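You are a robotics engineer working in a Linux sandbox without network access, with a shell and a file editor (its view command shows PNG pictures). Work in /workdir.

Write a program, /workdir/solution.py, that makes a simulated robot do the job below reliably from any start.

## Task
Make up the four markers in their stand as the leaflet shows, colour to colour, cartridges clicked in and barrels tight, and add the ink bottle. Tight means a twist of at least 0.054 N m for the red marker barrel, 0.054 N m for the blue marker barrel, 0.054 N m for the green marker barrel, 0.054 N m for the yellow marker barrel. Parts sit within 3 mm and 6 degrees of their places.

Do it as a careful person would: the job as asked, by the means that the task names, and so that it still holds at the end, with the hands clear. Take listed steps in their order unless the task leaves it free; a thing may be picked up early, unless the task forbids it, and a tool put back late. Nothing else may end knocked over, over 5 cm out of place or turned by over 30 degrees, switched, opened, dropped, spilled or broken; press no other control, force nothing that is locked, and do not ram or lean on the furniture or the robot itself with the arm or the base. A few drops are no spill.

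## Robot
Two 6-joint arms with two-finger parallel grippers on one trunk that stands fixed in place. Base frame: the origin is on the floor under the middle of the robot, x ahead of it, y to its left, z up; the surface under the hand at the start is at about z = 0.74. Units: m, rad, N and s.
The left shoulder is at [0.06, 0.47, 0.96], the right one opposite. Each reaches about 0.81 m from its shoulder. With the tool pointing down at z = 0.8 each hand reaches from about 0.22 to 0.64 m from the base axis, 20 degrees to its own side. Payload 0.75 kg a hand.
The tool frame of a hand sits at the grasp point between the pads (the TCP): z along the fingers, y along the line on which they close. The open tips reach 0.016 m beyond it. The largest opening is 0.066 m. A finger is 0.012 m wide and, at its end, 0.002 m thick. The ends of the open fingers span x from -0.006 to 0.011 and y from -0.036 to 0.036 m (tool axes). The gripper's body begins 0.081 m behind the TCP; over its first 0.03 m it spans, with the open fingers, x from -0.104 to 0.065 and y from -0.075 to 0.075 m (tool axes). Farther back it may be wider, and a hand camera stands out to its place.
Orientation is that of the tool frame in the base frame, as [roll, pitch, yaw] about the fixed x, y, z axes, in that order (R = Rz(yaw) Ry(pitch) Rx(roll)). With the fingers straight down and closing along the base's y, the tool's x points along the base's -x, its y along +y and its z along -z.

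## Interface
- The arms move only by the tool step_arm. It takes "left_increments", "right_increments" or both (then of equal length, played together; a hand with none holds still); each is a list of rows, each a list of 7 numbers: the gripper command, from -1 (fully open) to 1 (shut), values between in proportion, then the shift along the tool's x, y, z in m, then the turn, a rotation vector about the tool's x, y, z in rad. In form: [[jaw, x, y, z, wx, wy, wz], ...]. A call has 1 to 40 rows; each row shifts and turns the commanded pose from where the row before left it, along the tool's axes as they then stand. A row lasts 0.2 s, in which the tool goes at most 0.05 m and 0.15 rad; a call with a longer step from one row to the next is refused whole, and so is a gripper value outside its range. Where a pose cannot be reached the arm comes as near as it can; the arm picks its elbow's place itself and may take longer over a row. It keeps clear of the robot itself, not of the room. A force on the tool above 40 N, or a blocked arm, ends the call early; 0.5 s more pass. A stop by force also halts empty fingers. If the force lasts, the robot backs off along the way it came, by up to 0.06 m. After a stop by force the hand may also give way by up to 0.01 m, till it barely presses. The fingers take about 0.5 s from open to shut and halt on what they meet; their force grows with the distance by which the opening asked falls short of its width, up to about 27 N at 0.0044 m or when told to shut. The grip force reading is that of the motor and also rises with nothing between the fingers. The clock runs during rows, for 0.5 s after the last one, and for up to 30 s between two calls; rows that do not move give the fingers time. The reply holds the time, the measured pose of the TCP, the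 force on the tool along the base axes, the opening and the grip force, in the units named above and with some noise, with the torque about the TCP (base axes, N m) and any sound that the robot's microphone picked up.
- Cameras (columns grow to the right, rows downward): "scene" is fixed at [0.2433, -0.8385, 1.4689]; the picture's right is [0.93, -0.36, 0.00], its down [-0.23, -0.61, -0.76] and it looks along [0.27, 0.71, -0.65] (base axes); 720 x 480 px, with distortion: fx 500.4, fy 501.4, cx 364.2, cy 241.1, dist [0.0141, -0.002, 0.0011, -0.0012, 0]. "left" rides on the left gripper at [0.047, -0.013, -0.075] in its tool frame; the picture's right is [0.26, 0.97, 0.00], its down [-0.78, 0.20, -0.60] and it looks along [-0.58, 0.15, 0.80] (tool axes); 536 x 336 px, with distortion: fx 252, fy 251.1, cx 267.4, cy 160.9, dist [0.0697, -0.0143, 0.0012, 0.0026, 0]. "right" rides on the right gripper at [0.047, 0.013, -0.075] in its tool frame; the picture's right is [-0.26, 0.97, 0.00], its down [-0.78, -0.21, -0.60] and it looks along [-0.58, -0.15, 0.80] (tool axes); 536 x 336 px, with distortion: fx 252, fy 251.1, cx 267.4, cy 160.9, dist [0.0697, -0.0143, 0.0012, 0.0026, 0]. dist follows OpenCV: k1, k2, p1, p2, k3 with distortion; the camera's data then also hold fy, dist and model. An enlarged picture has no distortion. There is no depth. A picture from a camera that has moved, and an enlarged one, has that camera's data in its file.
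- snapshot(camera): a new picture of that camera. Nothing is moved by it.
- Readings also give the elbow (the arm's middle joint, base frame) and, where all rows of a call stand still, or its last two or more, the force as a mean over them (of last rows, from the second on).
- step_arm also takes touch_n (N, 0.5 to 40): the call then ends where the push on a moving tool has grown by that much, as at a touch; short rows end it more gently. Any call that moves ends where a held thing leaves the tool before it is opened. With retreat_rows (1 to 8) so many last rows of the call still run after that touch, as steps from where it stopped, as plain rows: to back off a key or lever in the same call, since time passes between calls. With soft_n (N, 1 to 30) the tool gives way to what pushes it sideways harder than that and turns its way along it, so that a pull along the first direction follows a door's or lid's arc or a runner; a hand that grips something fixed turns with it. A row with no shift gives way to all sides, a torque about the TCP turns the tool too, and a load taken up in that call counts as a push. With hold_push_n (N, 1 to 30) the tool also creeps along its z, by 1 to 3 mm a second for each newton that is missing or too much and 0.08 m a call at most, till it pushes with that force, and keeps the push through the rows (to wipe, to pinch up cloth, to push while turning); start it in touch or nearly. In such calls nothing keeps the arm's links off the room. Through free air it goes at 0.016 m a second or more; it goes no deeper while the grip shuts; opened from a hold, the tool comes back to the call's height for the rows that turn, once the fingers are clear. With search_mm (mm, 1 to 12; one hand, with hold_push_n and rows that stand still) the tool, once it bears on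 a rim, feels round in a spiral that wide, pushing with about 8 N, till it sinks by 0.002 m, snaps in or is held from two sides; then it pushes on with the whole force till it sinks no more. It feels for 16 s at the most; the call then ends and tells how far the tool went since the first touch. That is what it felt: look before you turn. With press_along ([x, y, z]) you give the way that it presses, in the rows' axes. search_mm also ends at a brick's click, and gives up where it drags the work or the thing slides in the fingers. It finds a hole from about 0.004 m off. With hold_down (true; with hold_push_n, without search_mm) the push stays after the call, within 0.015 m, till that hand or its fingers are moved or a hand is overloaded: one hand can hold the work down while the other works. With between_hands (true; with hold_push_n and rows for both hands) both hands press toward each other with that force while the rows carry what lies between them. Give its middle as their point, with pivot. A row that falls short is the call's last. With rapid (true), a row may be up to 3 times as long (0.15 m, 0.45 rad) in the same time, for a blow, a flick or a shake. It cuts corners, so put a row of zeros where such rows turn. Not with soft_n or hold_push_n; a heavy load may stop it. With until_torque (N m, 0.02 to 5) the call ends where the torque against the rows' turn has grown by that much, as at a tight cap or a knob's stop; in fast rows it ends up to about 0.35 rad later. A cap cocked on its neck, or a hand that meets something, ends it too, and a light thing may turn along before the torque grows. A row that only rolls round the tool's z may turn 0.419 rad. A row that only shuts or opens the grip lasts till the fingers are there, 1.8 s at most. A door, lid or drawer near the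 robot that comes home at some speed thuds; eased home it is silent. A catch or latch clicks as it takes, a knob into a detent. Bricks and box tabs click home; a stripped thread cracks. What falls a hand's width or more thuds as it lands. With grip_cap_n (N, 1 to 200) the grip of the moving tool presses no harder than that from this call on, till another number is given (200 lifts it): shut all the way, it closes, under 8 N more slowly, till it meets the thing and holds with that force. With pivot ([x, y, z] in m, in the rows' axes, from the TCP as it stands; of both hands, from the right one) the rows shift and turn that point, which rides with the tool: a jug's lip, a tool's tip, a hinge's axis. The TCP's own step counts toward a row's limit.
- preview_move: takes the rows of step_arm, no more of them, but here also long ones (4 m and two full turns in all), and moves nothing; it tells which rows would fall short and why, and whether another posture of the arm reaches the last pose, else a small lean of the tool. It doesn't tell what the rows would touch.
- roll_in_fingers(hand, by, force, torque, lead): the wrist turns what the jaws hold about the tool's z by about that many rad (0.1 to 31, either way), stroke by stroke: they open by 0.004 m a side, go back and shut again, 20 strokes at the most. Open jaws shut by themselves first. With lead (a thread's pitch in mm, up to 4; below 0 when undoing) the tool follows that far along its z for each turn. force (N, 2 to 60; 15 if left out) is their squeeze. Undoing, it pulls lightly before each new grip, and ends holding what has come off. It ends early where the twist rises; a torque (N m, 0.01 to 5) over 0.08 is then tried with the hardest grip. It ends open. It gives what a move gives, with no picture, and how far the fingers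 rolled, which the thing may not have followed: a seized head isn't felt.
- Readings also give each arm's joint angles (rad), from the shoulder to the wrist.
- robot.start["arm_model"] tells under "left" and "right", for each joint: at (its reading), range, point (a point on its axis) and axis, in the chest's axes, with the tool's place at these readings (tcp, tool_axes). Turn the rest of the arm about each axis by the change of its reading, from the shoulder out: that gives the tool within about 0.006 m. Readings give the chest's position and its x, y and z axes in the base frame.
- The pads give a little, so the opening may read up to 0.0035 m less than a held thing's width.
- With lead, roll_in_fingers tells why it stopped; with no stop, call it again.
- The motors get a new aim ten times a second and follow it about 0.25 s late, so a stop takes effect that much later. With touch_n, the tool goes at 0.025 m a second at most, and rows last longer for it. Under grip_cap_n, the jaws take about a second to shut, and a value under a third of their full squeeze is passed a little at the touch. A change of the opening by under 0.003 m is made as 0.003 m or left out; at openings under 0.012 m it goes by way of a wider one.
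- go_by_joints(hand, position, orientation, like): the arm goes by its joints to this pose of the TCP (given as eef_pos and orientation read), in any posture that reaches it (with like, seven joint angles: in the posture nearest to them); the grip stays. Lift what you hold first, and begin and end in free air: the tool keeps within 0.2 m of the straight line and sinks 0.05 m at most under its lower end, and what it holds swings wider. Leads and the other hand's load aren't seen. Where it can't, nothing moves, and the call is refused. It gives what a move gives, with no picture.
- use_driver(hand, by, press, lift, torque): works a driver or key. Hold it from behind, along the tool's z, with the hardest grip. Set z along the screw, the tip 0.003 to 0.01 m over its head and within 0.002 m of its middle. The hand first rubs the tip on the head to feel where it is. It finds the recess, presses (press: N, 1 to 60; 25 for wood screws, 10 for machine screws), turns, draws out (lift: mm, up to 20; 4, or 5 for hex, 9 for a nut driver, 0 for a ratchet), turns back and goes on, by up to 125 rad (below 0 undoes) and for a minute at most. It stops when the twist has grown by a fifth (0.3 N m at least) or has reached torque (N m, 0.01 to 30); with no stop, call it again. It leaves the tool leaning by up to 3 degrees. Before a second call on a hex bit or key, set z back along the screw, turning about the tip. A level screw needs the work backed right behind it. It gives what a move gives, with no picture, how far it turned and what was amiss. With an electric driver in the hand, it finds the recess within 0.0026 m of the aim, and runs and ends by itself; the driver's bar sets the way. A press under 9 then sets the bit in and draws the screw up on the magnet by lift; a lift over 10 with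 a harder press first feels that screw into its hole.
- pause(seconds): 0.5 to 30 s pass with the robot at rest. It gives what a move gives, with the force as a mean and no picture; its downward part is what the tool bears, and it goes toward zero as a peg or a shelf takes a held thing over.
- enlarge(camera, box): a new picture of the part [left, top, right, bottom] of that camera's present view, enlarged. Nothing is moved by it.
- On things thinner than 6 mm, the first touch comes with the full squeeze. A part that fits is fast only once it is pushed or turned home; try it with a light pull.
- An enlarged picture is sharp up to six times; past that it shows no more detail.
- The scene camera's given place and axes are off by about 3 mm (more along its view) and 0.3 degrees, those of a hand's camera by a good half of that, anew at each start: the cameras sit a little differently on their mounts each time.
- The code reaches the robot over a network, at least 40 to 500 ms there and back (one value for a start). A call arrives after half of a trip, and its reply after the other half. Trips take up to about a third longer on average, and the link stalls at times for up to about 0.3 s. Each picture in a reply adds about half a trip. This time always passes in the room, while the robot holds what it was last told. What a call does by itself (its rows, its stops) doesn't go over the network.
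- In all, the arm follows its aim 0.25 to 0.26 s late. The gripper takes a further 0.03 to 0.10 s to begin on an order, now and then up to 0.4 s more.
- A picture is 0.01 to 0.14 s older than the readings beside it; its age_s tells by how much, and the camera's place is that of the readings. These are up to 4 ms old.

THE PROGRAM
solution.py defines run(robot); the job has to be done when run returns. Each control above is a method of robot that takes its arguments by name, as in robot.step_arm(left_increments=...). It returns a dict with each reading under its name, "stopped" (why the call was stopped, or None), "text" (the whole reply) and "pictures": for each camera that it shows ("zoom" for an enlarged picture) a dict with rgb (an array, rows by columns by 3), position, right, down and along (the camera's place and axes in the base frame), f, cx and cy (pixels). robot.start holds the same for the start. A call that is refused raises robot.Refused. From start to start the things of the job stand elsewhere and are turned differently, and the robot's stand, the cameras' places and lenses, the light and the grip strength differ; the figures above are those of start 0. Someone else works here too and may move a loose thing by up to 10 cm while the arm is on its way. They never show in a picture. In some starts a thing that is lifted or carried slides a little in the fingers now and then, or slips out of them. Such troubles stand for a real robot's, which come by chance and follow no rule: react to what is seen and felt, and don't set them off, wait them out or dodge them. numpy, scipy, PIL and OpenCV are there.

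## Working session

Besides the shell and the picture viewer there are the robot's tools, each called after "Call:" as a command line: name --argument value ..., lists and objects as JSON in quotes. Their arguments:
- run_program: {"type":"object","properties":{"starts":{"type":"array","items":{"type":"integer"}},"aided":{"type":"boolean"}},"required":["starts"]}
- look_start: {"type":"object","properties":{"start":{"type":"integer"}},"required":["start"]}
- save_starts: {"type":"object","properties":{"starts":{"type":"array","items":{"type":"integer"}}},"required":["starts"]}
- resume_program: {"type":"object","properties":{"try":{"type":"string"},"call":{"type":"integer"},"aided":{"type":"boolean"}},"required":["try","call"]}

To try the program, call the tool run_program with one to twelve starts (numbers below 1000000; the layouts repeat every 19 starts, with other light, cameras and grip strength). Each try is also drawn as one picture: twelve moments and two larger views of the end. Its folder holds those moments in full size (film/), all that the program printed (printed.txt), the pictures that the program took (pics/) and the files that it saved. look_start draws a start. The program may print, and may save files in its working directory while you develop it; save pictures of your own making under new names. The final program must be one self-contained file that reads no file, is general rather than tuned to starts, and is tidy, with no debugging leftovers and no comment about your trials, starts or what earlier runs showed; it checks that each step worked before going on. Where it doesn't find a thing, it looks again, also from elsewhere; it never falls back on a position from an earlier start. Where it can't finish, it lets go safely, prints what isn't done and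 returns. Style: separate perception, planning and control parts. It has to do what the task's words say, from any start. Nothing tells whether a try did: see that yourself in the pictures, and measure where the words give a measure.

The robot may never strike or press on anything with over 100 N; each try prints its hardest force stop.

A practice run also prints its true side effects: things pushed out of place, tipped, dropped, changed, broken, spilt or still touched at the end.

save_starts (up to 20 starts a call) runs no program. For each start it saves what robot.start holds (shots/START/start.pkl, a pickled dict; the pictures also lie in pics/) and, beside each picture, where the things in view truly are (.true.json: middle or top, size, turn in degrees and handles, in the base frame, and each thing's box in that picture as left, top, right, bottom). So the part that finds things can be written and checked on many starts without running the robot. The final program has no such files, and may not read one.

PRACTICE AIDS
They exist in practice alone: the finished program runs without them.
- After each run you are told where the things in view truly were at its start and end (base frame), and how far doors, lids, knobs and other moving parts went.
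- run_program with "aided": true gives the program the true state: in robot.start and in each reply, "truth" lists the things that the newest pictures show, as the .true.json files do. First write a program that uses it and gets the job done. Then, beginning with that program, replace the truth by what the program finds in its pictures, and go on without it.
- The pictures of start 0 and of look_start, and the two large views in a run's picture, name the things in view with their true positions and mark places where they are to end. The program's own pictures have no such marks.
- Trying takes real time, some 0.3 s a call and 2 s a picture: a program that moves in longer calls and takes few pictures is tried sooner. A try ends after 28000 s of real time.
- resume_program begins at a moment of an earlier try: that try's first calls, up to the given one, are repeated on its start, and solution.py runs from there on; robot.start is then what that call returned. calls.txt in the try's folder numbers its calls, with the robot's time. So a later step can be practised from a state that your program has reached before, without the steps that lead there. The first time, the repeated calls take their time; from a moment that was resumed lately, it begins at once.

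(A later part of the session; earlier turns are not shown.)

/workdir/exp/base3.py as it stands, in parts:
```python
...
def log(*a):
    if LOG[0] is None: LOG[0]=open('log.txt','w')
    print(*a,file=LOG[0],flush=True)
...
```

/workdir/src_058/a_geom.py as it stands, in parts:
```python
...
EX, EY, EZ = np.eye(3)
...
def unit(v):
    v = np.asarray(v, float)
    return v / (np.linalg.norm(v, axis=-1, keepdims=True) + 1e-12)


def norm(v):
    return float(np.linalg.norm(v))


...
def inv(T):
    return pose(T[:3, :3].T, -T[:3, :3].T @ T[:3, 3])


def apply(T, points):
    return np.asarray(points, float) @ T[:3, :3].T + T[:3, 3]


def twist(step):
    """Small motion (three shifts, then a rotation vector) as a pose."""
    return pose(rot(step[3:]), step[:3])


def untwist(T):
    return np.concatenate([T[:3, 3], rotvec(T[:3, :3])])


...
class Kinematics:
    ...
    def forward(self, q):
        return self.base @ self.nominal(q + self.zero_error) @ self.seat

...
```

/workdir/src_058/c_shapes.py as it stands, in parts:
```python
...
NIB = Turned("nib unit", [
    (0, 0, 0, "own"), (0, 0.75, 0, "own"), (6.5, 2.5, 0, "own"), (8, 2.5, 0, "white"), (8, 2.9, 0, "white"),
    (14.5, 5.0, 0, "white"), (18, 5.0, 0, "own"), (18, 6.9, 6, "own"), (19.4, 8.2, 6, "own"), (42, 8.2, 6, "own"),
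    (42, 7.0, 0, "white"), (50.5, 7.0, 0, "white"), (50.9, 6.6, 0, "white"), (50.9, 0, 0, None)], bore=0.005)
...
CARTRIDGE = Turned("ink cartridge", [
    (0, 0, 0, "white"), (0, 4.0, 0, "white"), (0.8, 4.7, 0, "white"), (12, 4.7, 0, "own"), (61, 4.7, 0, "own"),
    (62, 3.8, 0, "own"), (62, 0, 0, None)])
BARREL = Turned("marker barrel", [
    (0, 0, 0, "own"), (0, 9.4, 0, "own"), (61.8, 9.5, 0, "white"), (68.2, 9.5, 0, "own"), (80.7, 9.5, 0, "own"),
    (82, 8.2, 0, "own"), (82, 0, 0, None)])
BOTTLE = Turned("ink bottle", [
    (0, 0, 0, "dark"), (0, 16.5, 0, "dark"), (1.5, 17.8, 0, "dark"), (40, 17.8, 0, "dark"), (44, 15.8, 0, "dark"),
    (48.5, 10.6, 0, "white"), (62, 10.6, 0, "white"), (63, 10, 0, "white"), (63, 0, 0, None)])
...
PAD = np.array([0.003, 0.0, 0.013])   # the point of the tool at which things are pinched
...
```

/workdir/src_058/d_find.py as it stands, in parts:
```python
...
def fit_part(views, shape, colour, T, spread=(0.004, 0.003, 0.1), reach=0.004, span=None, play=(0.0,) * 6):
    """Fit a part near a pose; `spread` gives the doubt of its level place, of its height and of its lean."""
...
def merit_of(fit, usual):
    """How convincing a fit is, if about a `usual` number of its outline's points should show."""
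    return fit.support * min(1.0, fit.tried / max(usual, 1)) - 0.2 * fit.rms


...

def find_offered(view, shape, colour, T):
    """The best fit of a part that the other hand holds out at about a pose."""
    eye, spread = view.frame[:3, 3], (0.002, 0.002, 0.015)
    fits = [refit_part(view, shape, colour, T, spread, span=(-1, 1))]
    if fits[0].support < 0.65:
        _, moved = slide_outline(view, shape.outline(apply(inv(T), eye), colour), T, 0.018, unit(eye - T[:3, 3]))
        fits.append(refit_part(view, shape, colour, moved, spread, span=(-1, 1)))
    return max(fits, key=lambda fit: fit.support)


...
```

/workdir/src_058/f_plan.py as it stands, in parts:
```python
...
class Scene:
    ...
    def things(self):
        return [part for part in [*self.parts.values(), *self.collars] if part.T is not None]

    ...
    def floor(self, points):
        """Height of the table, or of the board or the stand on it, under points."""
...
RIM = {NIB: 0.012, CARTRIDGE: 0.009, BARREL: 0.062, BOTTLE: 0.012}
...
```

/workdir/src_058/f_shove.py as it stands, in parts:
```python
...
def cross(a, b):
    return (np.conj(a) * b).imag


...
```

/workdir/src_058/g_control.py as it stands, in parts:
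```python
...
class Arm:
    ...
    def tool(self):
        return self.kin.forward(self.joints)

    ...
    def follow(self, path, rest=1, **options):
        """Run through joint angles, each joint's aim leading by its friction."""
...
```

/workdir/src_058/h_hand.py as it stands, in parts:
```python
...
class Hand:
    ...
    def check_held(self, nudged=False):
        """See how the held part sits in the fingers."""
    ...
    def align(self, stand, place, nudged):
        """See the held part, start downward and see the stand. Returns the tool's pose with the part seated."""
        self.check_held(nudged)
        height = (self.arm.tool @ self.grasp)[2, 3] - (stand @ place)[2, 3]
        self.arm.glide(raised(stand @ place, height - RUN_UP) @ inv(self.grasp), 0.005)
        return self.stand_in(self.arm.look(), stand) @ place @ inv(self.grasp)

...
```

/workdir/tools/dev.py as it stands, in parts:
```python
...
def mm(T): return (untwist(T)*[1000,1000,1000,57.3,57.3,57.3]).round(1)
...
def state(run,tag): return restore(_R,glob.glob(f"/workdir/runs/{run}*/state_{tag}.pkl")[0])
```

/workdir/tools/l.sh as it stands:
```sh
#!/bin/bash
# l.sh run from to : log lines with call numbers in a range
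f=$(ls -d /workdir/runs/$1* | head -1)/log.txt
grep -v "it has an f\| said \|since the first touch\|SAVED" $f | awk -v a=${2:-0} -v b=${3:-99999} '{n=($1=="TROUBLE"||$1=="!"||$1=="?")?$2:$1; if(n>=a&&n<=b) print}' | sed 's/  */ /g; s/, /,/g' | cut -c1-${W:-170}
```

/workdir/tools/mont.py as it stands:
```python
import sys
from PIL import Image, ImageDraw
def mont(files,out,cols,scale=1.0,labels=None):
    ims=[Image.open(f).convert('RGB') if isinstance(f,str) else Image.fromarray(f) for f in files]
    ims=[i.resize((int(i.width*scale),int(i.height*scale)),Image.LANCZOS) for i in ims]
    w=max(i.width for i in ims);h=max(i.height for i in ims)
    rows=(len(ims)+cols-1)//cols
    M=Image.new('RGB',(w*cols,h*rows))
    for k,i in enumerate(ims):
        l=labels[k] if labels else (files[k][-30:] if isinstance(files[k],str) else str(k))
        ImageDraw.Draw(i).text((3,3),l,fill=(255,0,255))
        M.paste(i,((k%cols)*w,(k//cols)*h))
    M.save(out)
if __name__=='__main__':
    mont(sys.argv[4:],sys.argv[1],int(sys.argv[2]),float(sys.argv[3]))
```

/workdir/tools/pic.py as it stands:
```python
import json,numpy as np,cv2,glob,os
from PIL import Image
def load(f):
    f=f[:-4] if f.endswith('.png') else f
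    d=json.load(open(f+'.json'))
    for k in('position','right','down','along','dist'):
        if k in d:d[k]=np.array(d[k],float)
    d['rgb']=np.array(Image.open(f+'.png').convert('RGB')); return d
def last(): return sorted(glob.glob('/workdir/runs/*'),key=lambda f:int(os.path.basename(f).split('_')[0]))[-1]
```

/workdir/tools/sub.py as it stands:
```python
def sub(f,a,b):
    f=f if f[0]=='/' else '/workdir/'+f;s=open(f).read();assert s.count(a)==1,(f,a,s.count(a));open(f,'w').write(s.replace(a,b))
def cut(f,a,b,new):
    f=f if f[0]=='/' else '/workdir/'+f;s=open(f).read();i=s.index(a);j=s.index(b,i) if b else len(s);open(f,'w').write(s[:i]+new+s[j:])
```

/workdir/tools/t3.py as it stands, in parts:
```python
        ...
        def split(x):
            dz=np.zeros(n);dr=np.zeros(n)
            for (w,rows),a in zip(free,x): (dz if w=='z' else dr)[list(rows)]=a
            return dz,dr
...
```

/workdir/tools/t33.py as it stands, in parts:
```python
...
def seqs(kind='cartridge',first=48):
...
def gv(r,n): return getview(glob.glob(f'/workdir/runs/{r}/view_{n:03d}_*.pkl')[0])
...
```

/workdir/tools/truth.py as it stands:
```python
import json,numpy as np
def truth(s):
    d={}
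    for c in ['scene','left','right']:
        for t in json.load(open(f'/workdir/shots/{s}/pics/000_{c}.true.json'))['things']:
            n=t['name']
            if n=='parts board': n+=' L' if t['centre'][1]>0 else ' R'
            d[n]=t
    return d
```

```bash
cd /workdir && cat > tools/t38.py <<'E'
import glob,re,sys,numpy as np
rows=[]
for f in sorted(glob.glob('/workdir/runs/05[1378]_*/log.txt')):
    L=open(f).read().splitlines();cur=None
    for i,l in enumerate(L):
        w=l.split()
        if len(w)<2: continue
        if w[1]=='above': cur=dict(run=[],tw=[],z=[],f=f.split('/')[3],n=w[0])
        if cur is None: continue
        if w[1]=='rolled': cur['z'].append(eval(l[l.index('['):l.index(']')+1]));cur['tw']=[];cur['first']=True
        if w[1]=='twist':
            if cur['first']: cur['run'].append(float(w[2]));cur['first']=False
            else: cur['tw'].append(float(w[2]))
        if w[1]=='seat' and cur['z']:
            cur['seat']=l[l.index('('):];rows.append(cur);cur=None
print(len(rows))
n=[len(r['tw']) for r in rows];print(np.bincount(n))
print('running',np.percentile([np.mean(r['run'][:-1]) for r in rows if len(r['run'])>1],[0,10,50,90,100]))
print('rise',np.percentile([r['z'][-1][2]-r['z'][-2][2] for r in rows if len(r['z'])>1],[0,10,50,90,100]))
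for r in rows:
    if len(r['tw'])>=12: print(r['f'],r['n'],r['run'],r['z'][-2:],[round(100*x) for x in r['tw']],r['seat'][:50])
M=np.array([r['tw']+[np.nan]*(14-len(r['tw'])) for r in rows]);print(np.nanmean(M,0).round(3))
E
python3 tools/t38.py
```

```text
122
[ 0  0  2  1  4  8  7  7 24 22 22  8  7  1  9]
running [-0.02266667  0.00833333  0.03366667  0.055       0.07033333]
rise [-6.3 -0.9  0.5  3.   6.2]
051_start53 950 [0.036, 0.031, 0.039, 0.039, 0.028] [[1.6, 1.6, -3.3], [-1.0, 0.6, -2.2]] [12, 14, 15, 16, 15, 14, 12, 15, 14, 20, 17, 20, 21, 20] ([-0.7, 0.0, -0.9, 0.5, -0.0, 0.0], 0.78, 109) 
051_start56 766 [0.015, 0.082, 0.084, 0.035] [[-1.3, 0.6, -2.1], [-0.9, -1.3, -2.2]] [9, 13, 11, 14, 9, 16, 22, 19, 19, 22, 19, 21, 20, 17] ([0.0, 0.5, 0.6, 0.2, -0.1, -0.0], 0.82, 121) 
051_start57 890 [0.012, 0.042, 0.056, 0.011] [[-0.1, -0.2, 0.8], [-0.5, -3.5, -2.0]] [8, 10, 13, 15, 18, 16, 22, 20, 21, 18, 25, 24] ([-0.2, -0.3, -0.7, -0.4, 0.1, 0.0], 0.82, 123) 
051_start57 988 [0.037, 0.042, 0.071, 0.004] [[-1.3, 0.5, -2.8], [-1.4, -1.3, -1.6]] [9, 12, 8, 11, 10, 15, 15, 18, 17, 23, 20, 20, 26] ([-0.9, -0.7, -1.2, -0.8, 1.2, -0.0], 0.84, 126) 
051_start62 1053 [0.067, 0.064, 0.052, 0.073] [[0.3, -1.5, 0.6], [0.1, 0.2, -0.6]] [10, 11, 10, 12, 15, 16, 18, 17, 22, 18, 24, 29] ([-0.2, 0.2, -0.6, 0.2, 0.4, 0.0], 0.84, 128) 
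051_start67 811 [0.019, 0.018, 0.007, 0.044] [[-0.3, -0.7, -2.6], [-2.5, 2.9, -3.0]] [10, 14, 15, 16, 16, 21, 18, 21, 21, 19, 23, 24] ([-0.7, 1.2, -0.0, -0.7, -0.6, -0.0], 0.72, 108) 
051_start68 850 [0.03, 0.038, 0.044, -0.034] [[0.9, -1.4, -0.2], [1.3, 0.1, -1.8]] [6, 9, 14, 14, 17, 15, 17, 20, 19, 20, 24, 22] ([-0.4, -1.3, -1.6, -1.3, 0.5, -0.0], 0.84, 126) 
053_start66 740 [0.028, 0.016, -0.014, 0.031] [[0.9, -0.7, -4.3], [1.7, -3.7, 1.7]] [10, 12, 8, 11, 13, 17, 16, 17, 19, 18, 23, 16, 21, 13] ([0.1, 0.0, 1.2, 0.2, -0.3, 0.0], 0.84, 122) 
053_start66 844 [0.055, 0.001, 0.016, 0.017] [[1.1, -0.0, -2.8], [1.7, -2.6, -2.7]] [5, 10, 8, 13, 11, 16, 10, 18, 19, 21, 21, 23] ([-0.2, -0.4, 0.1, -0.6, -0.2, 0.0], 0.85, 124) 
053_start86 730 [-0.013, 0.059, 0.008, 0.072] [[-0.8, -1.2, -2.5], [0.6, -0.4, -3.2]] [13, 16, 13, 15, 23, 21, 16, 21, 20, 20, 19, 26] ([-0.3, 0.2, 0.7, 0.1, -0.1, 0.0], 0.82, 121) 
053_start86 944 [0.006, 0.074, 0.014, 0.064] [[-0.4, -0.4, -3.1], [1.9, 0.8, -0.5]] [9, 17, 12, 15, 16, 15, 20, 22, 22, 21, 20, 24] ([0.3, -0.8, 0.4, -1.0, -0.8, 0.0], 0.76, 115) 
057_start74 1238 [-0.011, 0.037, -0.024, 0.017] [[0.7, -1.4, 3.6], [0.1, 0.5, -2.7]] [4, 12, 6, 15, 12, 12, 19, 16, 19, 22, 19, 19, 20, 14] ([0.5, -0.5, -0.5, -0.8, -0.5, 0.0], 0.89, 105) 
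058_start76 780 [0.007, -0.009, 0.07, -0.003] [[-0.2, -1.0, -1.2], [-1.0, -0.7, -0.5]] [9, 14, 12, 16, 16, 12, 14, 15, 21, 21, 20, 22, 18, 24] ([0.8, 0.2, -1.5, -0.1, -0.4, 0.0], 0.85, 127) 
058_start77 1299 [0.062, 0.086, 0.032, 0.021] [[1.7, -2.6, -3.1], [0.1, -2.2, 1.3]] [13, 10, 15, 15, 14, 19, 20, 21, 19, 24, 16, 15, 18, 15] ([0.6, -0.7, -0.8, 2.0, 3.4, -0.0], 0.38, 57) 
058_start78 829 [0.066, 0.036, 0.021, 0.019] [[3.0, -1.2, -3.1], [1.8, -1.4, -1.6]] [7, 7, 10, 15, 14, 15, 14, 18, 21, 20, 21, 19, 18, 17] ([-0.2, -0.5, -0.0, -0.5, -0.0, -0.0], 0.84, 122) 
058_start81 868 [0.024, 0.06, 0.068, 0.041] [[-1.3, 0.0, -0.7], [-0.7, -0.4, -0.8]] [16, 15, 12, 11, 14, 19, 18, 16, 18, 16, 21, 21, 21, 24] ([-0.3, 0.5, -0.9, 0.1, 0.3, 0.0], 0.83, 124) 
058_start83 944 [0.04, 0.057, 0.039, -0.049] [[0.6, 0.5, -3.4], [-0.2, 0.1, -3.1]] [8, 8, 14, 15, 14, 16, 15, 12, 17, 19, 19, 21, 20, 24] ([0.4, 0.1, -0.9, 0.3, 0.5, 0.0], 0.8, 120) 
[0.117 0.139 0.145 0.164 0.176 0.184 0.2   0.208 0.222 0.226 0.22  0.216
 0.204 0.186]
```

```bash
cd /workdir && cat tools/t33.py; sed -n '/^def fit_part/,/^def /p;/^def refit_part/,/^def find_held/p' src/d_find.py | head -90; sed -n '/^def fit_outline/,/^def /p' src/b_edges.py
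```

```text
# held-fit sequences during insertions: old fit vs a prior with a pivot about the pads
exec(open('/workdir/tools/dev.py').read())
import re
def seqs(kind='cartridge',first=48):
    for d in sorted(glob.glob('/workdir/runs/0[45]*/log.txt')):
        r=d.split('/')[-2]
        if int(r[:3])<first: continue
        cur=None
        for l in open(d).read().splitlines():
            m=re.match(r'(\d+) pick (.*?) ([LR]) merit \S+ tilt (\d+)',l)
            if m:
                if cur and cur['ev']: yield cur
                cur=dict(run=r,call=int(m.group(1)),name=m.group(2),ev=[]) if kind in m.group(2) else None
            if cur is None: continue
            m=re.match(r'\s+(\d+) (held|stand) v(\d+) \(\[(.*?)\], (\S+), (\d+)\)(.*)',l)
            if m: cur['ev'].append((m.group(2),int(m.group(3)),m.group(7)))
            m=re.match(r'\s+(\d+) probe (\w) \[(.*?)\]',l)
            if m: cur['ev'].append(('probe',eval(m.group(3)),m.group(2)))
            if ' seat ' in l or ' received' in l:
                if ' seat ' in l: yield cur;cur=None
                else: cur['ev']=[]
def gv(r,n): return getview(glob.glob(f'/workdir/runs/{r}/view_{n:03d}_*.pkl')[0])
if __name__=='__main__' and 'NOMAIN' not in globals():
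  K=CARTRIDGE
  for s in seqs():
    P=[e for e in s['ev'] if e[0]=='probe']
    if len(P)<4: continue
    g=None;line=[];lean=None
    for e in s['ev']:
        if e[0]=='held':
            v=gv(s['run'],e[1]);old=inv(v.tool)@v.x['T']
            if g is None: g=old;g0=old;lean=math.degrees(angle_between(g[:3,2],-EZ));continue
            p,w=apply(inv(g),PAD),g[:3,:3].T@EY
            f=refit_part(v,K,v.x['colour'],v.tool@g,(float(sys.argv[1]),)*2+(float(sys.argv[2]),),.003,(-1,1),float(sys.argv[3])*np.r_[np.cross(p,w),w])
            g=inv(v.tool)@f.T;d=(f.T[:3,3]-v.x['T'][:3,3])*1000;sup=f.support
            sl=(apply(inv(g),PAD)[2]-apply(inv(g0),PAD)[2])*1000;so=(apply(inv(old),PAD)[2]-apply(inv(g0),PAD)[2])*1000
        if e[0]=='probe': line.append(f'{e[1][2]:.1f}>{e[1][2]+d[2]:.1f}(xy{norm(d[:2]):.1f} sl{so:.1f}>{sl:.1f})')
    print(s['run'],s['call'],round(lean),' '.join(line[:9]))
def fit_part(views, shape, colour, T, spread=(0.004, 0.003, 0.1), reach=0.004, span=None, play=(0.0,) * 6):
    """Fit a part near a pose; `spread` gives the doubt of its level place, of its height and of its lean."""
    span = seen_span(shape, T) if span is None else span
    pixels = reach * max(view.focal[0] / norm(view.frame[:3, 3] - T[:3, 3]) for view in views)
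    shifts = np.sqrt(np.square(T[:3, :3]).T @ np.square([spread[0], spread[0], spread[1]]))
    return fit_outline(views, lambda eye: shape.outline(eye, colour, span), T, [*shifts, *[spread[2]] * 3],
                       np.maximum(np.array([1.0, 0.5, 0.25, 0.0]) * pixels, [4, 3, 3, 2]), play)


def merit_of(fit, usual):
def refit_part(view, shape, colour, T, spread, reach=0.004, span=None, play=(0.0,) * 6):
    """Fit a part near a pose; as long as that isn't convincing, try again from a little to every side."""
    best = fit_part([view], shape, colour, T, spread, reach, span, play)
    usual = best.tried
    for _ in range(3):
        if merit_of(best, usual) > 0.83:
            break
        start = best.T if best.support > 0.4 else T
        fits = [fit_part([view], shape, colour, start @ pose(p=0.003 * way), spread, reach, span, play)
                for way in np.vstack([np.eye(3), -np.eye(3), 2 * EZ, -2 * EZ])]
        other = max(fits, key=lambda fit: merit_of(fit, usual))
        if merit_of(other, usual) < merit_of(best, usual) + 0.025:
            break
        best = other
    return best


def find_parts(view, shape, colour, floor, allowed):
    """Fits of all parts of one kind and colour in a picture, the best first.

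    `floor(points)` gives the heights of what lies under points, `allowed(point)` whether a part may be there.
    """
    material = {BOTTLE: "dark", COLLAR: "pale wood"}.get(shape, colour)
    eye, fits = view.frame[:3, 3], []
    for patch in patches(view, material):
        pixel = patch.mean(0)
        place = view.on_plane(pixel, BOARD_TOP + shape.radius)
        area = len(patch) * (norm(place - eye) / view.focal[0]) ** 2 / (2 * shape.radius * shape.length)
        if not 0.08 < area < 5:
            continue
        guesses = sorted((slide_outline(view, shape.outline(apply(inv(T), eye), colour, seen_span(shape, T)), T, 0.015)
                          for T in resting_poses(shape, view, pixel, floor) if allowed(T[:3, 3])),
                         key=lambda guess: -guess[0])
        for score, T in guesses[:3]:
            if score > max(0.3, 0.75 * guesses[0][0]):
                fit = fit_part([view], shape, colour, T, (0.01, 0.004, 0.12))
                fit.score = score * fit.support
                if fit.support > 0.45 and fit.count > 15:
                    fits.append(fit)
    distinct = []
    for fit in sorted(fits, key=lambda fit: -fit.score):
        middle = EZ * shape.length / 2
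        if all(norm(apply(fit.T, middle) - apply(other.T, middle)) > 0.015 for other in distinct):
            distinct.append(fit)
    return distinct


def agreed_parts(views, shape, colour, floor, allowed):
    """Fits of one kind of part from several pictures, scored by how well all the pictures bear each of them out."""
    fits = sorted((fit for view in views for fit in find_parts(view, shape, colour, floor, allowed)),
                  key=lambda fit: -fit.score)[:6]
    for fit in fits:
        checks = [fit_part([view], shape, colour, fit.T, (0.002, 0.001, 0.03), 0.003) for view in views]
        seen = [check.support for check in checks if check.tried > 0.6 * fit.tried]
        fit.score *= np.mean(seen + [0.5])
    return sorted(fits, key=lambda fit: -fit.score)


def find_collars(view, on_board):
    """Poses of the wooden collars that stand on the boards."""
    fits = find_parts(view, COLLAR, None, lambda points: [BOARD_TOP], on_board)
    return [pose(p=fit.T[:3, 3]) for fit in fits if fit.score > 0.3]


def find_held(view, shape, colour, grasp, nudged=False):
def fit_outline(views, shape, T, spread, reaches, play=(0.0,) * 6):
    """Refine a pose so that the shape's outline lies on the pictures' edges.

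    `shape(eye)` gives the outline seen from `eye`; `spread` is the prior's deviation along and about the shape's axes,
    `play` one more motion that it is apt to make.
    """
    result = Fit(T, np.diag(np.square(spread)) + np.outer(play, play))
    prior, information = T, np.linalg.inv(result.covariance)
    for reach in reaches:
        found = [(v, m) for v in views for m in [measure_outline(v, shape, T, reach)] if m is not None]
        if not found:
            break

        def distances(X):
            return np.concatenate([np.sum((v.pixels(apply(X, m["points"])) - m["pixels"]) * m["normals"], 1)
                                   for v, m in found])

        offsets, quality, weights = (np.concatenate([m[key] for _, m in found])
                                     for key in ("offsets", "quality", "weights"))
        J = np.column_stack([distances(T @ twist(1e-5 * axis)) / 1e-5 for axis in np.eye(6)])
        step = np.zeros(6)
        from_prior = untwist(inv(prior) @ T)
        for scale in np.geomspace(reach, max(0.2 * reach, 0.6), 6):
            residual = offsets - J @ step
            w = weights * quality / (1 + (residual / scale) ** 2) ** 2 / max(scale, 1.0) ** 2
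            H = J.T @ (J * w[:, None]) + information
            step = np.linalg.solve(H, J.T @ (w * offsets) - information @ from_prior)
        T = T @ twist(step)
        residual = offsets - J @ step
        good = (quality > 0.2) & (np.abs(residual) < 1.5)
        rms = math.sqrt(np.mean(residual[good] ** 2)) if good.any() else 9.0
        result = Fit(T, np.linalg.inv(H), len(good), int(good.sum()), float(np.sum(weights * good) / np.sum(weights)), rms)
    return result
```

```bash
cd /workdir && sed -n '/^def merit_of/,/^def refit/p' src/d_find.py | head -5; cat > tools/t39.py <<'E'
NOMAIN=1
exec(open('/workdir/tools/t33.py').read())
kind=sys.argv[1];K={'cartridge':CARTRIDGE,'barrel':BARREL,'nib':NIB,'bottle':BOTTLE}[kind];N=0;ch=[]
def tight(v,g): return fit_part([v],K,v.x['colour'],v.tool@g,(.0003,.0003,.006),.002,(-1,1))
for s in seqs(kind,51):
    ev=s['ev'];k=[i for i,e in enumerate(ev) if e[0]=='probe']
    if not k: continue
    H=[e for e in ev[:k[0]] if e[0]=='held']
    if len(H)<2: continue
    N+=1
    a,b=gv(s['run'],H[-2][1]),gv(s['run'],H[-1][1]);g1,g2=inv(a.tool)@a.x['T'],inv(b.tool)@b.x['T']
    d=norm(g1[:3,3]-g2[:3,3])*1000;ch.append((d,len(k)))
    if d>float(sys.argv[2]):
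        f=[tight(v,g) for v in(a,b) for g in(g1,g2)];u=f[0].tried
        print(s['run'][4:],s['run'][:3],H[-1][1],a.x['colour'],'d %.1f'%d,mm(inv(g1)@g2)[:4],'pic1: %.2f %.2f pic2: %.2f %.2f'%tuple(merit_of(x,u) for x in f),'probes',[ev[i][1][2] for i in k][:4])
ch=np.array(ch);print(N,np.percentile(ch[:,0],[50,75,90,95]))
for lo,hi in((0,.7),(.7,1.5),(1.5,2.5),(2.5,99)):
    m=(ch[:,0]>=lo)&(ch[:,0]<hi);print(lo,hi,m.sum(),(ch[m,1]>1).mean().round(2))
E
python3 tools/t39.py cartridge 1.8
```

```text
def merit_of(fit, usual):
    """How convincing a fit is, if about a `usual` number of its outline's points should show."""
    return fit.support * min(1.0, fit.tried / max(usual, 1)) - 0.2 * fit.rms


start54 051 103 blue d 2.7 [-0.5  1.2  2.4 -2. ] pic1: 0.84 0.78 pic2: 0.72 0.81 probes [3.0]
start56 051 85 green d 3.0 [-0.2 -1.  -2.8  2. ] pic1: 0.87 0.84 pic2: 0.77 0.82 probes [1.9]
start57 051 92 blue d 2.7 [ 0.3 -1.  -2.5  1.7] pic1: 0.80 0.75 pic2: 0.74 0.84 probes [0.1]
start59 051 126 green d 2.4 [ 0.2 -0.7 -2.3  3. ] pic1: 0.85 0.68 pic2: 0.65 0.70 probes [0.7]
start62 051 105 green d 2.1 [ 0.4 -0.6 -1.9  1.6] pic1: 0.88 0.86 pic2: 0.67 0.75 probes [0.9]
start68 051 98 blue d 2.3 [ 0.5 -0.7 -2.1  1.3] pic1: 0.75 0.71 pic2: 0.60 0.64 probes [1.7]
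start66 053 78 red d 2.3 [-1.1  1.2  1.5 -0.7] pic1: 0.80 0.61 pic2: 0.32 0.58 probes [3.0]
start86 053 104 red d 3.9 [ 0.7 -2.9 -2.5 -0.5] pic1: 0.89 0.65 pic2: 0.87 0.81 probes [-0.9]
start71 057 122 red d 2.6 [-0.3 -0.8 -2.5  1.7] pic1: 0.75 0.70 pic2: 0.58 0.62 probes [2.1]
start74 057 138 red d 2.2 [ 0.2 -0.7 -2.1  1.3] pic1: 0.76 0.72 pic2: 0.57 0.66 probes [6.4, 7.2, 6.8, 7.1]
start80 058 202 blue d 5.6 [ 1.2 -4.  -3.7 -4.3] pic1: 0.75 0.59 pic2: 0.64 0.69 probes [2.3]
start80 058 226 red d 4.0 [ 0.6 -3.1 -2.4 -2.1] pic1: 0.80 0.72 pic2: 0.72 0.82 probes [5.3, 5.4, 5.7, 5.9]
start81 058 105 green d 3.0 [ 0.7 -0.8 -2.9  2.4] pic1: 0.88 0.78 pic2: 0.68 0.79 probes [5.1, -0.5]
start84 058 91 blue d 3.5 [ 0.1 -1.2 -3.3  2.2] pic1: 0.84 0.79 pic2: 0.66 0.74 probes [1.8]
start89 058 112 blue d 3.7 [-0.2  1.4  3.4 -1.9] pic1: 0.84 0.77 pic2: 0.82 0.87 probes [2.8]
125 [0.4698 1.0026 2.2321 2.9255]
0 0.7 81 0.11
0.7 1.5 24 0.29
1.5 2.5 10 0.2
2.5 99 10 0.2
```

```bash
cd /workdir && cat > tools/t40.py <<'E'
NOMAIN=1
exec(open('/workdir/tools/t33.py').read())
kind=sys.argv[1];K={'cartridge':CARTRIDGE,'barrel':BARREL,'nib':NIB,'bottle':BOTTLE}[kind];R=[]
for s in seqs(kind,48):
    ev=s['ev'];k=[i for i,e in enumerate(ev) if e[0]=='probe']
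    if not k: continue
    H=[e for e in ev[:k[0]] if e[0]=='held']
    if len(H)<2: continue
    a,b=gv(s['run'],H[-2][1]),gv(s['run'],H[-1][1]);g0,g1,g2=inv(a.tool)@a.x['prior'],inv(a.tool)@a.x['T'],inv(b.tool)@b.x['T']
    eye=(inv(b.tool)@b.frame)[:3,3];p=EZ*float(sys.argv[2]);ray=unit(apply(g1,p)-eye);d=(apply(g2,p)-apply(g1,p))*1000;d0=(apply(g1,p)-apply(g0,p))*1000
    R.append((d@ray,norm(np.cross(d,ray)),d0@ray,norm(np.cross(d0,ray)),len(k),ev[k[0]][1][2],s['run'],H[-1][1],a.x['colour']))
A=np.array([r[:6] for r in R]);print(len(A),'across pct',np.percentile(A[:,1],[50,75,90,95,98]).round(2),'along',np.percentile(A[:,0],[2,10,50,90,98]).round(1),'first along',np.percentile(A[:,2],[2,10,50,90,98]).round(1))
print('corr first/second along',np.corrcoef(A[:,0],A[:,2])[0,1].round(2))
for r in sorted(R,key=lambda r:-r[1])[:int(sys.argv[3])]: print('%5.1f %4.1f | %5.1f %4.1f n%d z%.1f'%r[:6],*r[6:])
m=(A[:,4]>1)&(A[:,5]>RIM[K]*1000-5)
X=np.c_[A[m,0],A[m,2],np.ones(m.sum())];c=np.linalg.lstsq(X,A[m,5],rcond=None)[0];print('missed',m.sum(),'hit height ~ second,first,1',c.round(2),'res',np.std(A[m,5]-X@c).round(2),np.std(A[m,5]).round(2))
E
python3 tools/t40.py cartridge 0.01 12; python3 tools/t40.py nib 0.018 8; python3 tools/t40.py barrel 0.05 8
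```

```text
222 across pct [0.14 0.21 0.29 0.38 0.57] along [-2.4 -0.9  0.1  1.4  3.6] first along [-4.5 -2.6 -0.9  1.2  3.5]
corr first/second along -0.09
 -2.5  1.3 |  -5.0  4.0 n8 z7.2 050_start50 109 red
 -2.1  0.9 |   0.7  4.6 n1 z3.0 053_start66 78 red
  3.4  0.8 |  -0.6  0.7 n2 z4.5 050_start40 99 red
  0.2  0.7 |   0.1  0.4 n1 z1.1 048_start28 103 yellow
  0.6  0.6 |  -1.6  1.5 n1 z2.3 050_start41 98 green
  0.0  0.5 |   2.1  3.2 n9 z11.4 053_start87 182 yellow
  0.3  0.5 |   1.1  1.0 n2 z7.9 048_start25 96 yellow
  5.0  0.4 |  -1.9  0.8 n1 z2.3 058_start80 202 blue
 -1.0  0.4 |  -1.3  0.7 n2 z9.4 051_start54 93 yellow
  0.4  0.4 |  -1.6  0.9 n1 z3.0 050_start39 120 yellow
  0.5  0.4 |  -0.2  1.0 n1 z1.9 050_start38 98 blue
 -0.5  0.4 |  -0.4  1.8 n1 z2.6 058_start89 128 yellow
missed 32 hit height ~ second,first,1 [-0.55  0.18  7.69] res 1.25 1.59
220 across pct [0.07 0.11 0.18 0.52 1.35] along [-0.5 -0.2  0.   0.5  2.2] first along [-2.2 -0.6  0.8  2.1  2.9]
corr first/second along -0.11
  4.9  3.0 |   0.9  1.9 n1 z3.5 050_start43 62 yellow
  1.5  1.8 |   1.1  2.6 n1 z2.5 050_start40 42 blue
  2.1  1.8 |  -0.4  0.8 n1 z2.3 051_start53 36 red
  1.0  1.4 |   0.9  2.6 n2 z10.9 058_start80 185 green
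  4.1  1.4 |   0.6  1.5 n1 z1.9 057_start75 68 yellow
  4.0  1.2 |  -2.1  0.6 n2 z11.1 050_start38 81 red
  2.1  1.0 |   1.5  0.6 n1 z2.5 050_start40 92 yellow
  0.9  0.9 |   2.5  2.0 n4 z10.5 048_start21 46 green
missed 71 hit height ~ second,first,1 [-0.17  0.01 11.  ] res 0.8 0.81
218 across pct [0.13 0.2  0.32 0.44 0.56] along [-1.7 -1.2 -0.1  0.7  1.6] first along [-1.4 -1.  -0.   1.5  2.1]
corr first/second along -0.48
 -0.5  1.0 |  -0.0  0.9 n1 z54.2 058_start79 142 yellow
 -0.2  0.9 |  -1.2  0.9 n3 z61.7 050_start47 140 yellow
  0.8  0.8 |   0.1  0.3 n1 z53.5 050_start38 154 yellow
 -0.2  0.6 |  -1.1  0.5 n1 z54.3 050_start40 165 red
 -0.4  0.6 |  -0.5  0.4 n1 z53.3 058_start84 115 red
  1.4  0.5 |   1.5  0.6 n1 z54.8 050_start43 149 red
  1.4  0.5 |  -0.1  1.2 n1 z53.3 053_start66 174 yellow
  0.2  0.5 |  -0.4  0.8 n1 z51.3 050_start38 124 red
missed 3 hit height ~ second,first,1 [-0.08  0.76 62.61] res 0.0 0.88
```

```bash
cd /workdir && python3 - <<'E'
exec(open('/workdir/tools/sub.py').read())
sub('src/d_find.py','''def find_offered(''','''def steadied(before, after, eye):
    """A held cartridge's pose by two looks. Its distance shows poorly, so a move counts only if it is seen sideways too."""
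    old, new = apply(before, EZ * 0.01), apply(after, EZ * 0.01)
    moved = norm(np.cross(new - old, unit(old - eye))) > 0.0006
    return after if moved else before @ twist(0.25 * untwist(inv(before) @ after))


def find_offered(''')
sub('src/h_hand.py','''        self.check_held(nudged)
        height''','''        before = self.grasp
        self.check_held(nudged)
        if self.held.shape is CARTRIDGE and not nudged:
            self.grasp = steadied(before, self.grasp, self.arm.mount[:3, 3])
        height''')
E
cat > tools/t41.py <<'E'
exec(open('/workdir/tools/dev.py').read())
job=state('058_start80','blue_nib_unit');sc=job.scene;print('front',sc.front,sc.back)
f=open('/workdir/runs/058_start80/follow.pkl','rb');R=[]
while True:
    try: R.append(pickle.load(f))
    except EOFError: break
for r in R:
    if 284<=r[0]<=288: k=job.arms[r[1]=='right'];print(r[0],r[1],r[2].round(2),apply(k.forward(r[2]),PAD).round(3))
E
python3 tools/t41.py; grep -h "left the tool" runs/0[45]*/log.txt | wc -l;  grep -c "left the tool" runs/0[45]*/log.txt | grep -v ":0"
```

```text
front 0.24800000000000014 0.6902323646808004
285 left [ 0.99  0.5   1.84 -0.21  1.18  2.44] [0.272 0.211 0.788]
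287 left [ 0.7   0.64  1.73  1.34  1.25 -1.37] [0.296 0.029 0.885]
6
runs/044_start1/log.txt:1
runs/048_start33/log.txt:1
runs/050_start41/log.txt:1
runs/053_start87/log.txt:1
runs/057_start71/log.txt:1
runs/058_start80/log.txt:1
```

View /workdir/runs/058_start80/film.png

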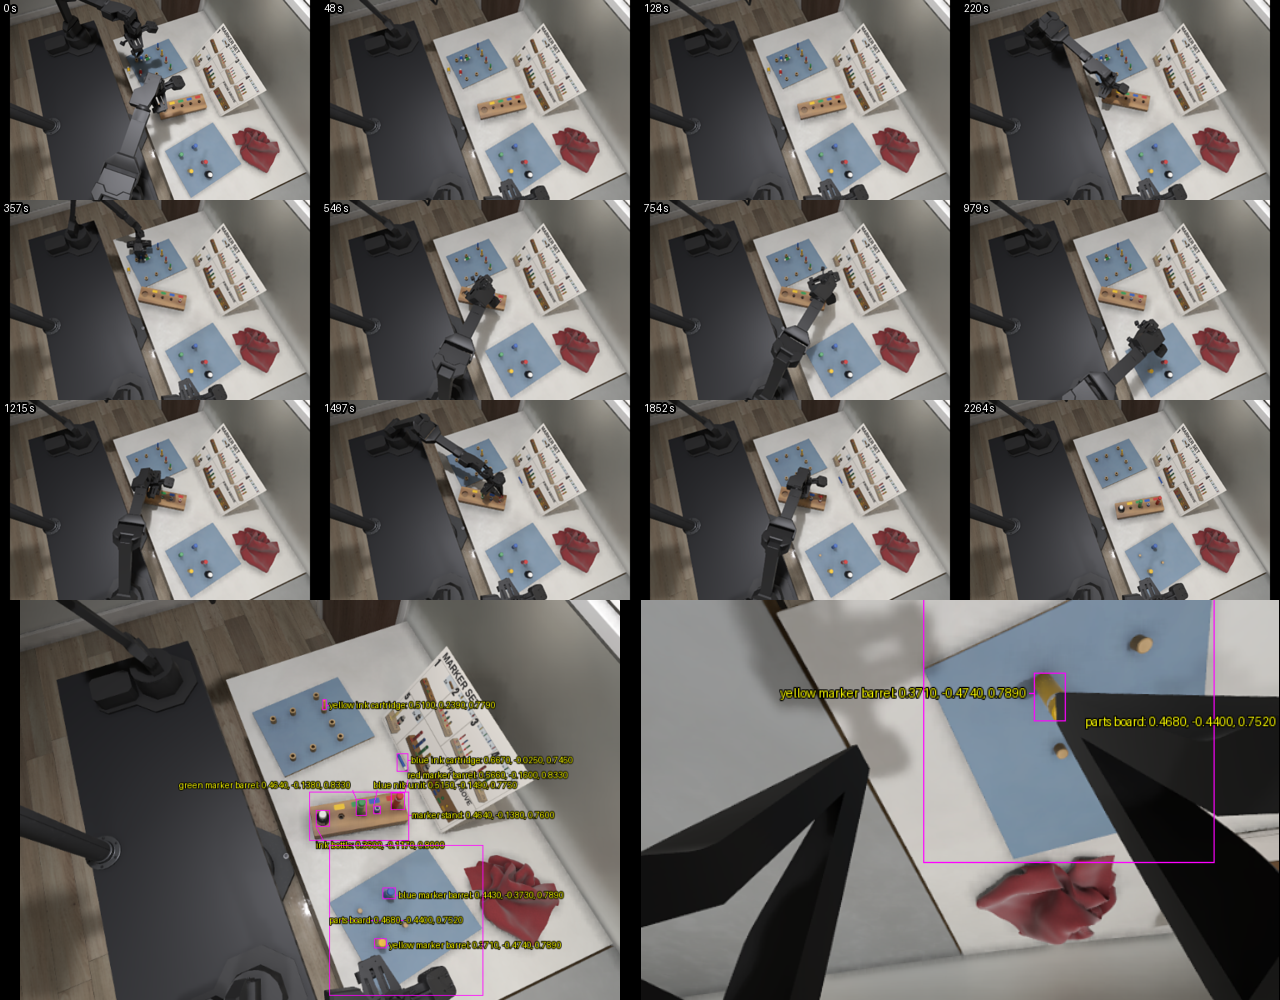

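```bash
cd /workdir && for r in 78 79 88; do grep -n "force" runs/058_start$r/log.txt | grep stopped | cut -c1-200; done; W=170 tools/l.sh 058_start78 325 400; echo;  W=170 tools/l.sh 058_start79 228 290; echo; W=170 tools/l.sh 058_start88 270 300
```

```text
19:   ! 77 stopped in row 2 (left hand) the force on the tool passed its limit at 40 N (the readings are from after the stop); the commanded pose is now the measured one
356:   ! 1018 stopped in row 2 (right hand) the force on the tool passed its limit at 40 N (the readings are from after the stop); the commanded pose is now the measured one
351:   ! 1083 stopped in row 2 (right hand) the force on the tool passed its limit at 40 N (the readings are from after the stop); the commanded pose is now the measured one
 326 received r [-0.8,-0.6,-0.5] lag [3,17,-1,-3,1,4] w 0.0152
 329 held v70 ([0.5,-1.1,-0.5,-0.3,-0.5,0.1],0.74,94) 
 332 stand v71 ([0.3,0.8,-0.2,0.0,0.5,-0.0],0.97,219) 
 334 held v72 ([0.0,0.2,-0.3,0.2,-0.4,-0.1],0.75,98) 
 336 stand v73 ([0.1,-0.4,0.5,-0.1,0.0,0.2],0.98,105) 
 349 probe r [0.3,-0.7,3.1] lag [-1,19,6,-1,-4,-9] w 0.0152
 354 stand v74 ([-0.1,0.7,-0.5,0.0,0.2,-0.1],0.96,199) 
 355 seat v75 ([0.3,0.2,0.1,0.1,0.3,-0.2],0.96,79) 
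355 done yellow nib unit 651.5 cpu 57
TROUBLE 355 trouble Trouble('there is no way to take the red nib unit') ['advance','fetch']
 361 locate v76 ([-0.5,-0.6,-0.1,1.7,-0.2,-0.0],1.0,374) ('',array([ 0.4383,-0.0665,-0.7108]))
 367 board [ 0.4003 0.2966 -0.0185] [ 0.4 0.2966 -0.0189]
 371 stock red nib unit 0.52 [0.393 0.311 0.756] lying None
 375 inspect v79 ([0.1,0.4,0.1,1.7,-0.3,-0.4],0.94,148) 
375 pick red nib unit L merit 2.1 tilt 10 open 35 699.2
 387 take l [1.1,0.5,-0.7] lag [5,20,6,-9,-9,13] w 0.0344
 388 shut l [1.3,0.2,-0.8] lag [5,20,6,-9,-6,15] w 0.0174
 389 lifted l [1.2,-1.1,1.1] lag [5,-19,0,-3,-1,2] w 0.0174
 390 held v80 ([0.4,-0.1,0.4,1.0,-0.5,0.3],0.86,123) 
 392 held v81 ([-0.0,0.2,0.1,1.1,-0.1,0.1],0.87,123) 
 396 meet v82 ([-4.4,0.8,-0.5,-0.6,0.2,-0.5],0.62,48) 
 398 meet v83 ([1.3,-1.1,2.5,-1.0,0.5,-0.3],0.78,63) 

 232 received r [0.0,0.4,-0.9] lag [4,18,10,4,-8,-2] w 0.0151
 235 held v55 ([1.6,0.2,-1.8,0.5,-0.9,0.1],0.74,87) 
 239 stand v56 ([-1.0,0.1,-0.8,0.0,0.1,-0.1],0.97,146) 
 241 held v57 ([-0.0,0.1,-0.3,0.1,-0.2,-0.1],0.79,98) 
 243 stand v58 ([0.2,-0.1,-0.1,-0.1,-0.2,0.3],1.0,96) 
 256 probe r [0.3,0.4,2.2] lag [-1,22,7,-4,-6,8] w 0.0151
 261 stand v59 ([-0.3,0.4,-0.4,0.1,-0.3,0.2],0.98,189) 
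 262 seat v60 ([-0.4,-0.3,-0.4,0.2,-0.0,0.1],0.93,84) 
262 done blue nib unit 579.0 cpu 50
TROUBLE 262 trouble Trouble('there is no way to take the green nib unit') ['advance','fetch']
 268 locate v61 ([0.3,0.1,0.3,1.1,0.4,-0.0],0.99,304) ('',array([ 0.4366,-0.1215,0.5229]))
 274 board [ 0.4603 0.3034 -0.0021] [ 0.4601 0.3034 -0.0019]
 278 stock green nib unit 0.58 [0.312 0.225 0.756] lying None
 281 inspect v64 ([0.8,0.1,-0.3,0.5,-0.6,1.2],0.92,147) 
281 pick green nib unit L merit 2.2 tilt 20 open 35 623.1

 273 probe r [0.5,0.5,2.1] lag [-2,16,9,1,-1,0] w 0.0151
 278 stand v55 ([-0.4,-0.4,-0.0,-0.0,0.0,0.1],0.99,307) 
 279 seat v56 ([0.5,-0.0,-0.6,0.0,0.3,-0.0],0.89,82) 
279 done blue nib unit 545.1 cpu 51
 283 inspect v57 ([1.2,-1.5,-0.1,1.0,-1.4,-1.3],0.83,130) 
283 pick yellow nib unit L merit 0.55 tilt 17 open 26 557.7
 292 take l [-0.8,0.8,-1.9] lag [-2,16,7,2,0,-6] w 0.0254
 293 shut l [0.0,1.0,-2.8] lag [1,15,6,0,5,1] w 0.0153
 294 lifted l [0.2,-0.9,0.1] lag [2,-18,-9,-5,6,11] w 0.0153
 295 held v58 ([-0.7,1.2,1.3,-0.3,1.3,-5.4],0.8,94) 
TROUBLE 295 trouble Trouble("the yellow nib unit can't be handed over as it is held") ['advance','deliver','receive']
```

```bash
cd /workdir && W=170 tools/l.sh 058_start78 62 90; echo; W=170 tools/l.sh 058_start79 1005 1030; echo; W=170 tools/l.sh 058_start88 1072 1092; cat > tools/t42.py <<'E'
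exec(open('/workdir/tools/dev.py').read())
for r,tag,col in (('058_start78','yellow_nib_unit','red'),('058_start79','blue_nib_unit','green')):
    job=state(r,tag);sc=job.scene;p=sc.parts[NIB,col];print(p.middle,p.T[:3,2],p.T[:3,0],sc.level,sc.floor(p.middle))
    print([(round(1000*norm((c.middle-p.middle)[:2])),c.name) for c in sc.things() if c is not p and norm(c.middle-p.middle)<.06])
E
python3 tools/t42.py
```

```text
 62 stock blue ink cartridge 0.85 [0.457 0.381 0.779] up None
 62 stock yellow ink cartridge 0.84 [0.456 0.322 0.779] up None
 62 stock red ink cartridge 0.82 [0.455 0.265 0.779] up None
 62 stock green nib unit 0.61 [0.277 0.271 0.756] lying None
 62 stock red nib unit 0.52 [0.392 0.309 0.75 ] lying None
 62 stock blue nib unit 0.5 [0.34 0.276 0.756] lying None
 62 stock yellow nib unit 0.49 [0.385 0.266 0.756] lying None
 70 stock green ink cartridge 0.87 [0.455 0.209 0.779] up None
 70 front 0.1960000000000001 0.6498426807555924
70 stroke L red [ 0.014 -0.086 0. ] lean 10 to [ 0.438 -0.0691 -0.6913]
 74 down l [0.2,0.2,0.2] lag [5,18,11,3,-8,-1] w 0.0
 ! 77 stopped in row 2 (left hand) the force on the tool passed its limit at 40 N (the readings are from after the stop); the commanded pose is now the measured one
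 77 drag l [-7.4,65.9,-1.1] lag [0,25,5,-2,0,-1] w 0.0
 77 force [ 2.1376 -3.8518 -4. ] 
 84 locate v31 ([-52.0,29.5,0.2,0.0,-0.1,-10.0],1.0,476) ('',array([ 0.4167,-0.0132,-0.8664]))
84 stroke R red [ 0.011 -0.061 0. ] lean 20 to [ 0.4382 -0.065 -0.7315]

 1005 probe r [0.7,0.8,1.5] lag [0,23,-3,5,2,-4] w 0.0197
 1010 stand v154 ([-0.1,-0.3,-0.5,-0.0,0.1,-0.1],1.0,75) 
 1011 seat v155 ([0.9,0.3,0.1,-0.4,-1.7,-0.0],0.86,83) 
1011 done ink bottle 2174.9 cpu 97
1011 stroke R side [-0.16 0. -0.02] [0.043 0.025 0. ] lean 30 to [ 0.4805 -0.0965 0.5201]
 1015 down r [0.9,1.0,1.0] lag [2,18,-4,12,-5,-8] w 0.0
 ! 1018 stopped in row 2 (right hand) the force on the tool passed its limit at 40 N (the readings are from after the stop); the commanded pose is now the measured one
 1018 drag r [-43.9,-24.3,-0.3] lag [-1,19,6,0,1,-1] w 0.0
 1018 force [ 1.4309 1.4201 -0. ] 
 1025 locate v156 ([-44.1,1.1,0.3,0.7,0.0,-0.0],0.97,344) ('',array([ 0.4417,-0.1175,0.5197]))
1025 stroke R side [-0.11 -0.07 -0.02] [-0.049 0.056 0. ] lean 30 to [ 0.4266 -0.0819 0.235 ]
 1030 down r [-0.7,-0.2,-0.4] lag [4,17,7,-5,-6,3] w 0.0

 1073 stand v155 ([-0.5,-0.8,0.5,-0.1,0.3,0.0],0.99,238) 
 1074 seat v156 ([-0.8,0.2,-1.0,0.0,0.3,-0.0],0.74,99) 
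1074 done yellow marker barrel 2075.9 cpu 112
1074 stroke R side [-0.16 -0. -0.02] [0.022 0.013 0. ] lean 40 to [ 0.4442 -0.1196 0.5325]
 1079 down r [-0.8,1.1,0.1] lag [-3,17,-4,3,6,-8] w 0.0
 ! 1083 stopped in row 2 (right hand) the force on the tool passed its limit at 40 N (the readings are from after the stop); the commanded pose is now the measured one
 1083 drag r [-19.3,-7.9,-2.3] lag [1,17,9,0,-4,-2] w 0.0
 1083 force [ 1.528 0.6713 -0. ] 
 1090 locate v157 ([-17.1,-0.1,-0.6,1.4,0.2,0.0],0.98,332) ('',array([ 0.4295,-0.1283,0.533 ]))
1090 stroke R side [-0.11 0.07 -0.02] [ 0.117 -0.13 0. ] lean 20 to [ 0.508 -0.1974 1.1984]
[0.3918 0.3094 0.7502] [ 0.991  -0.0653 -0.1169] [0.0696 0.997  0.033 ] -0.0003294494262026104 0.748
[]
[0.3098 0.224  0.7454] [ 0.8786  0.4603 -0.1274] [-0.4655  0.8849 -0.0132] -0.0006306092722053735 0.748
[(42, 'collar')]
```

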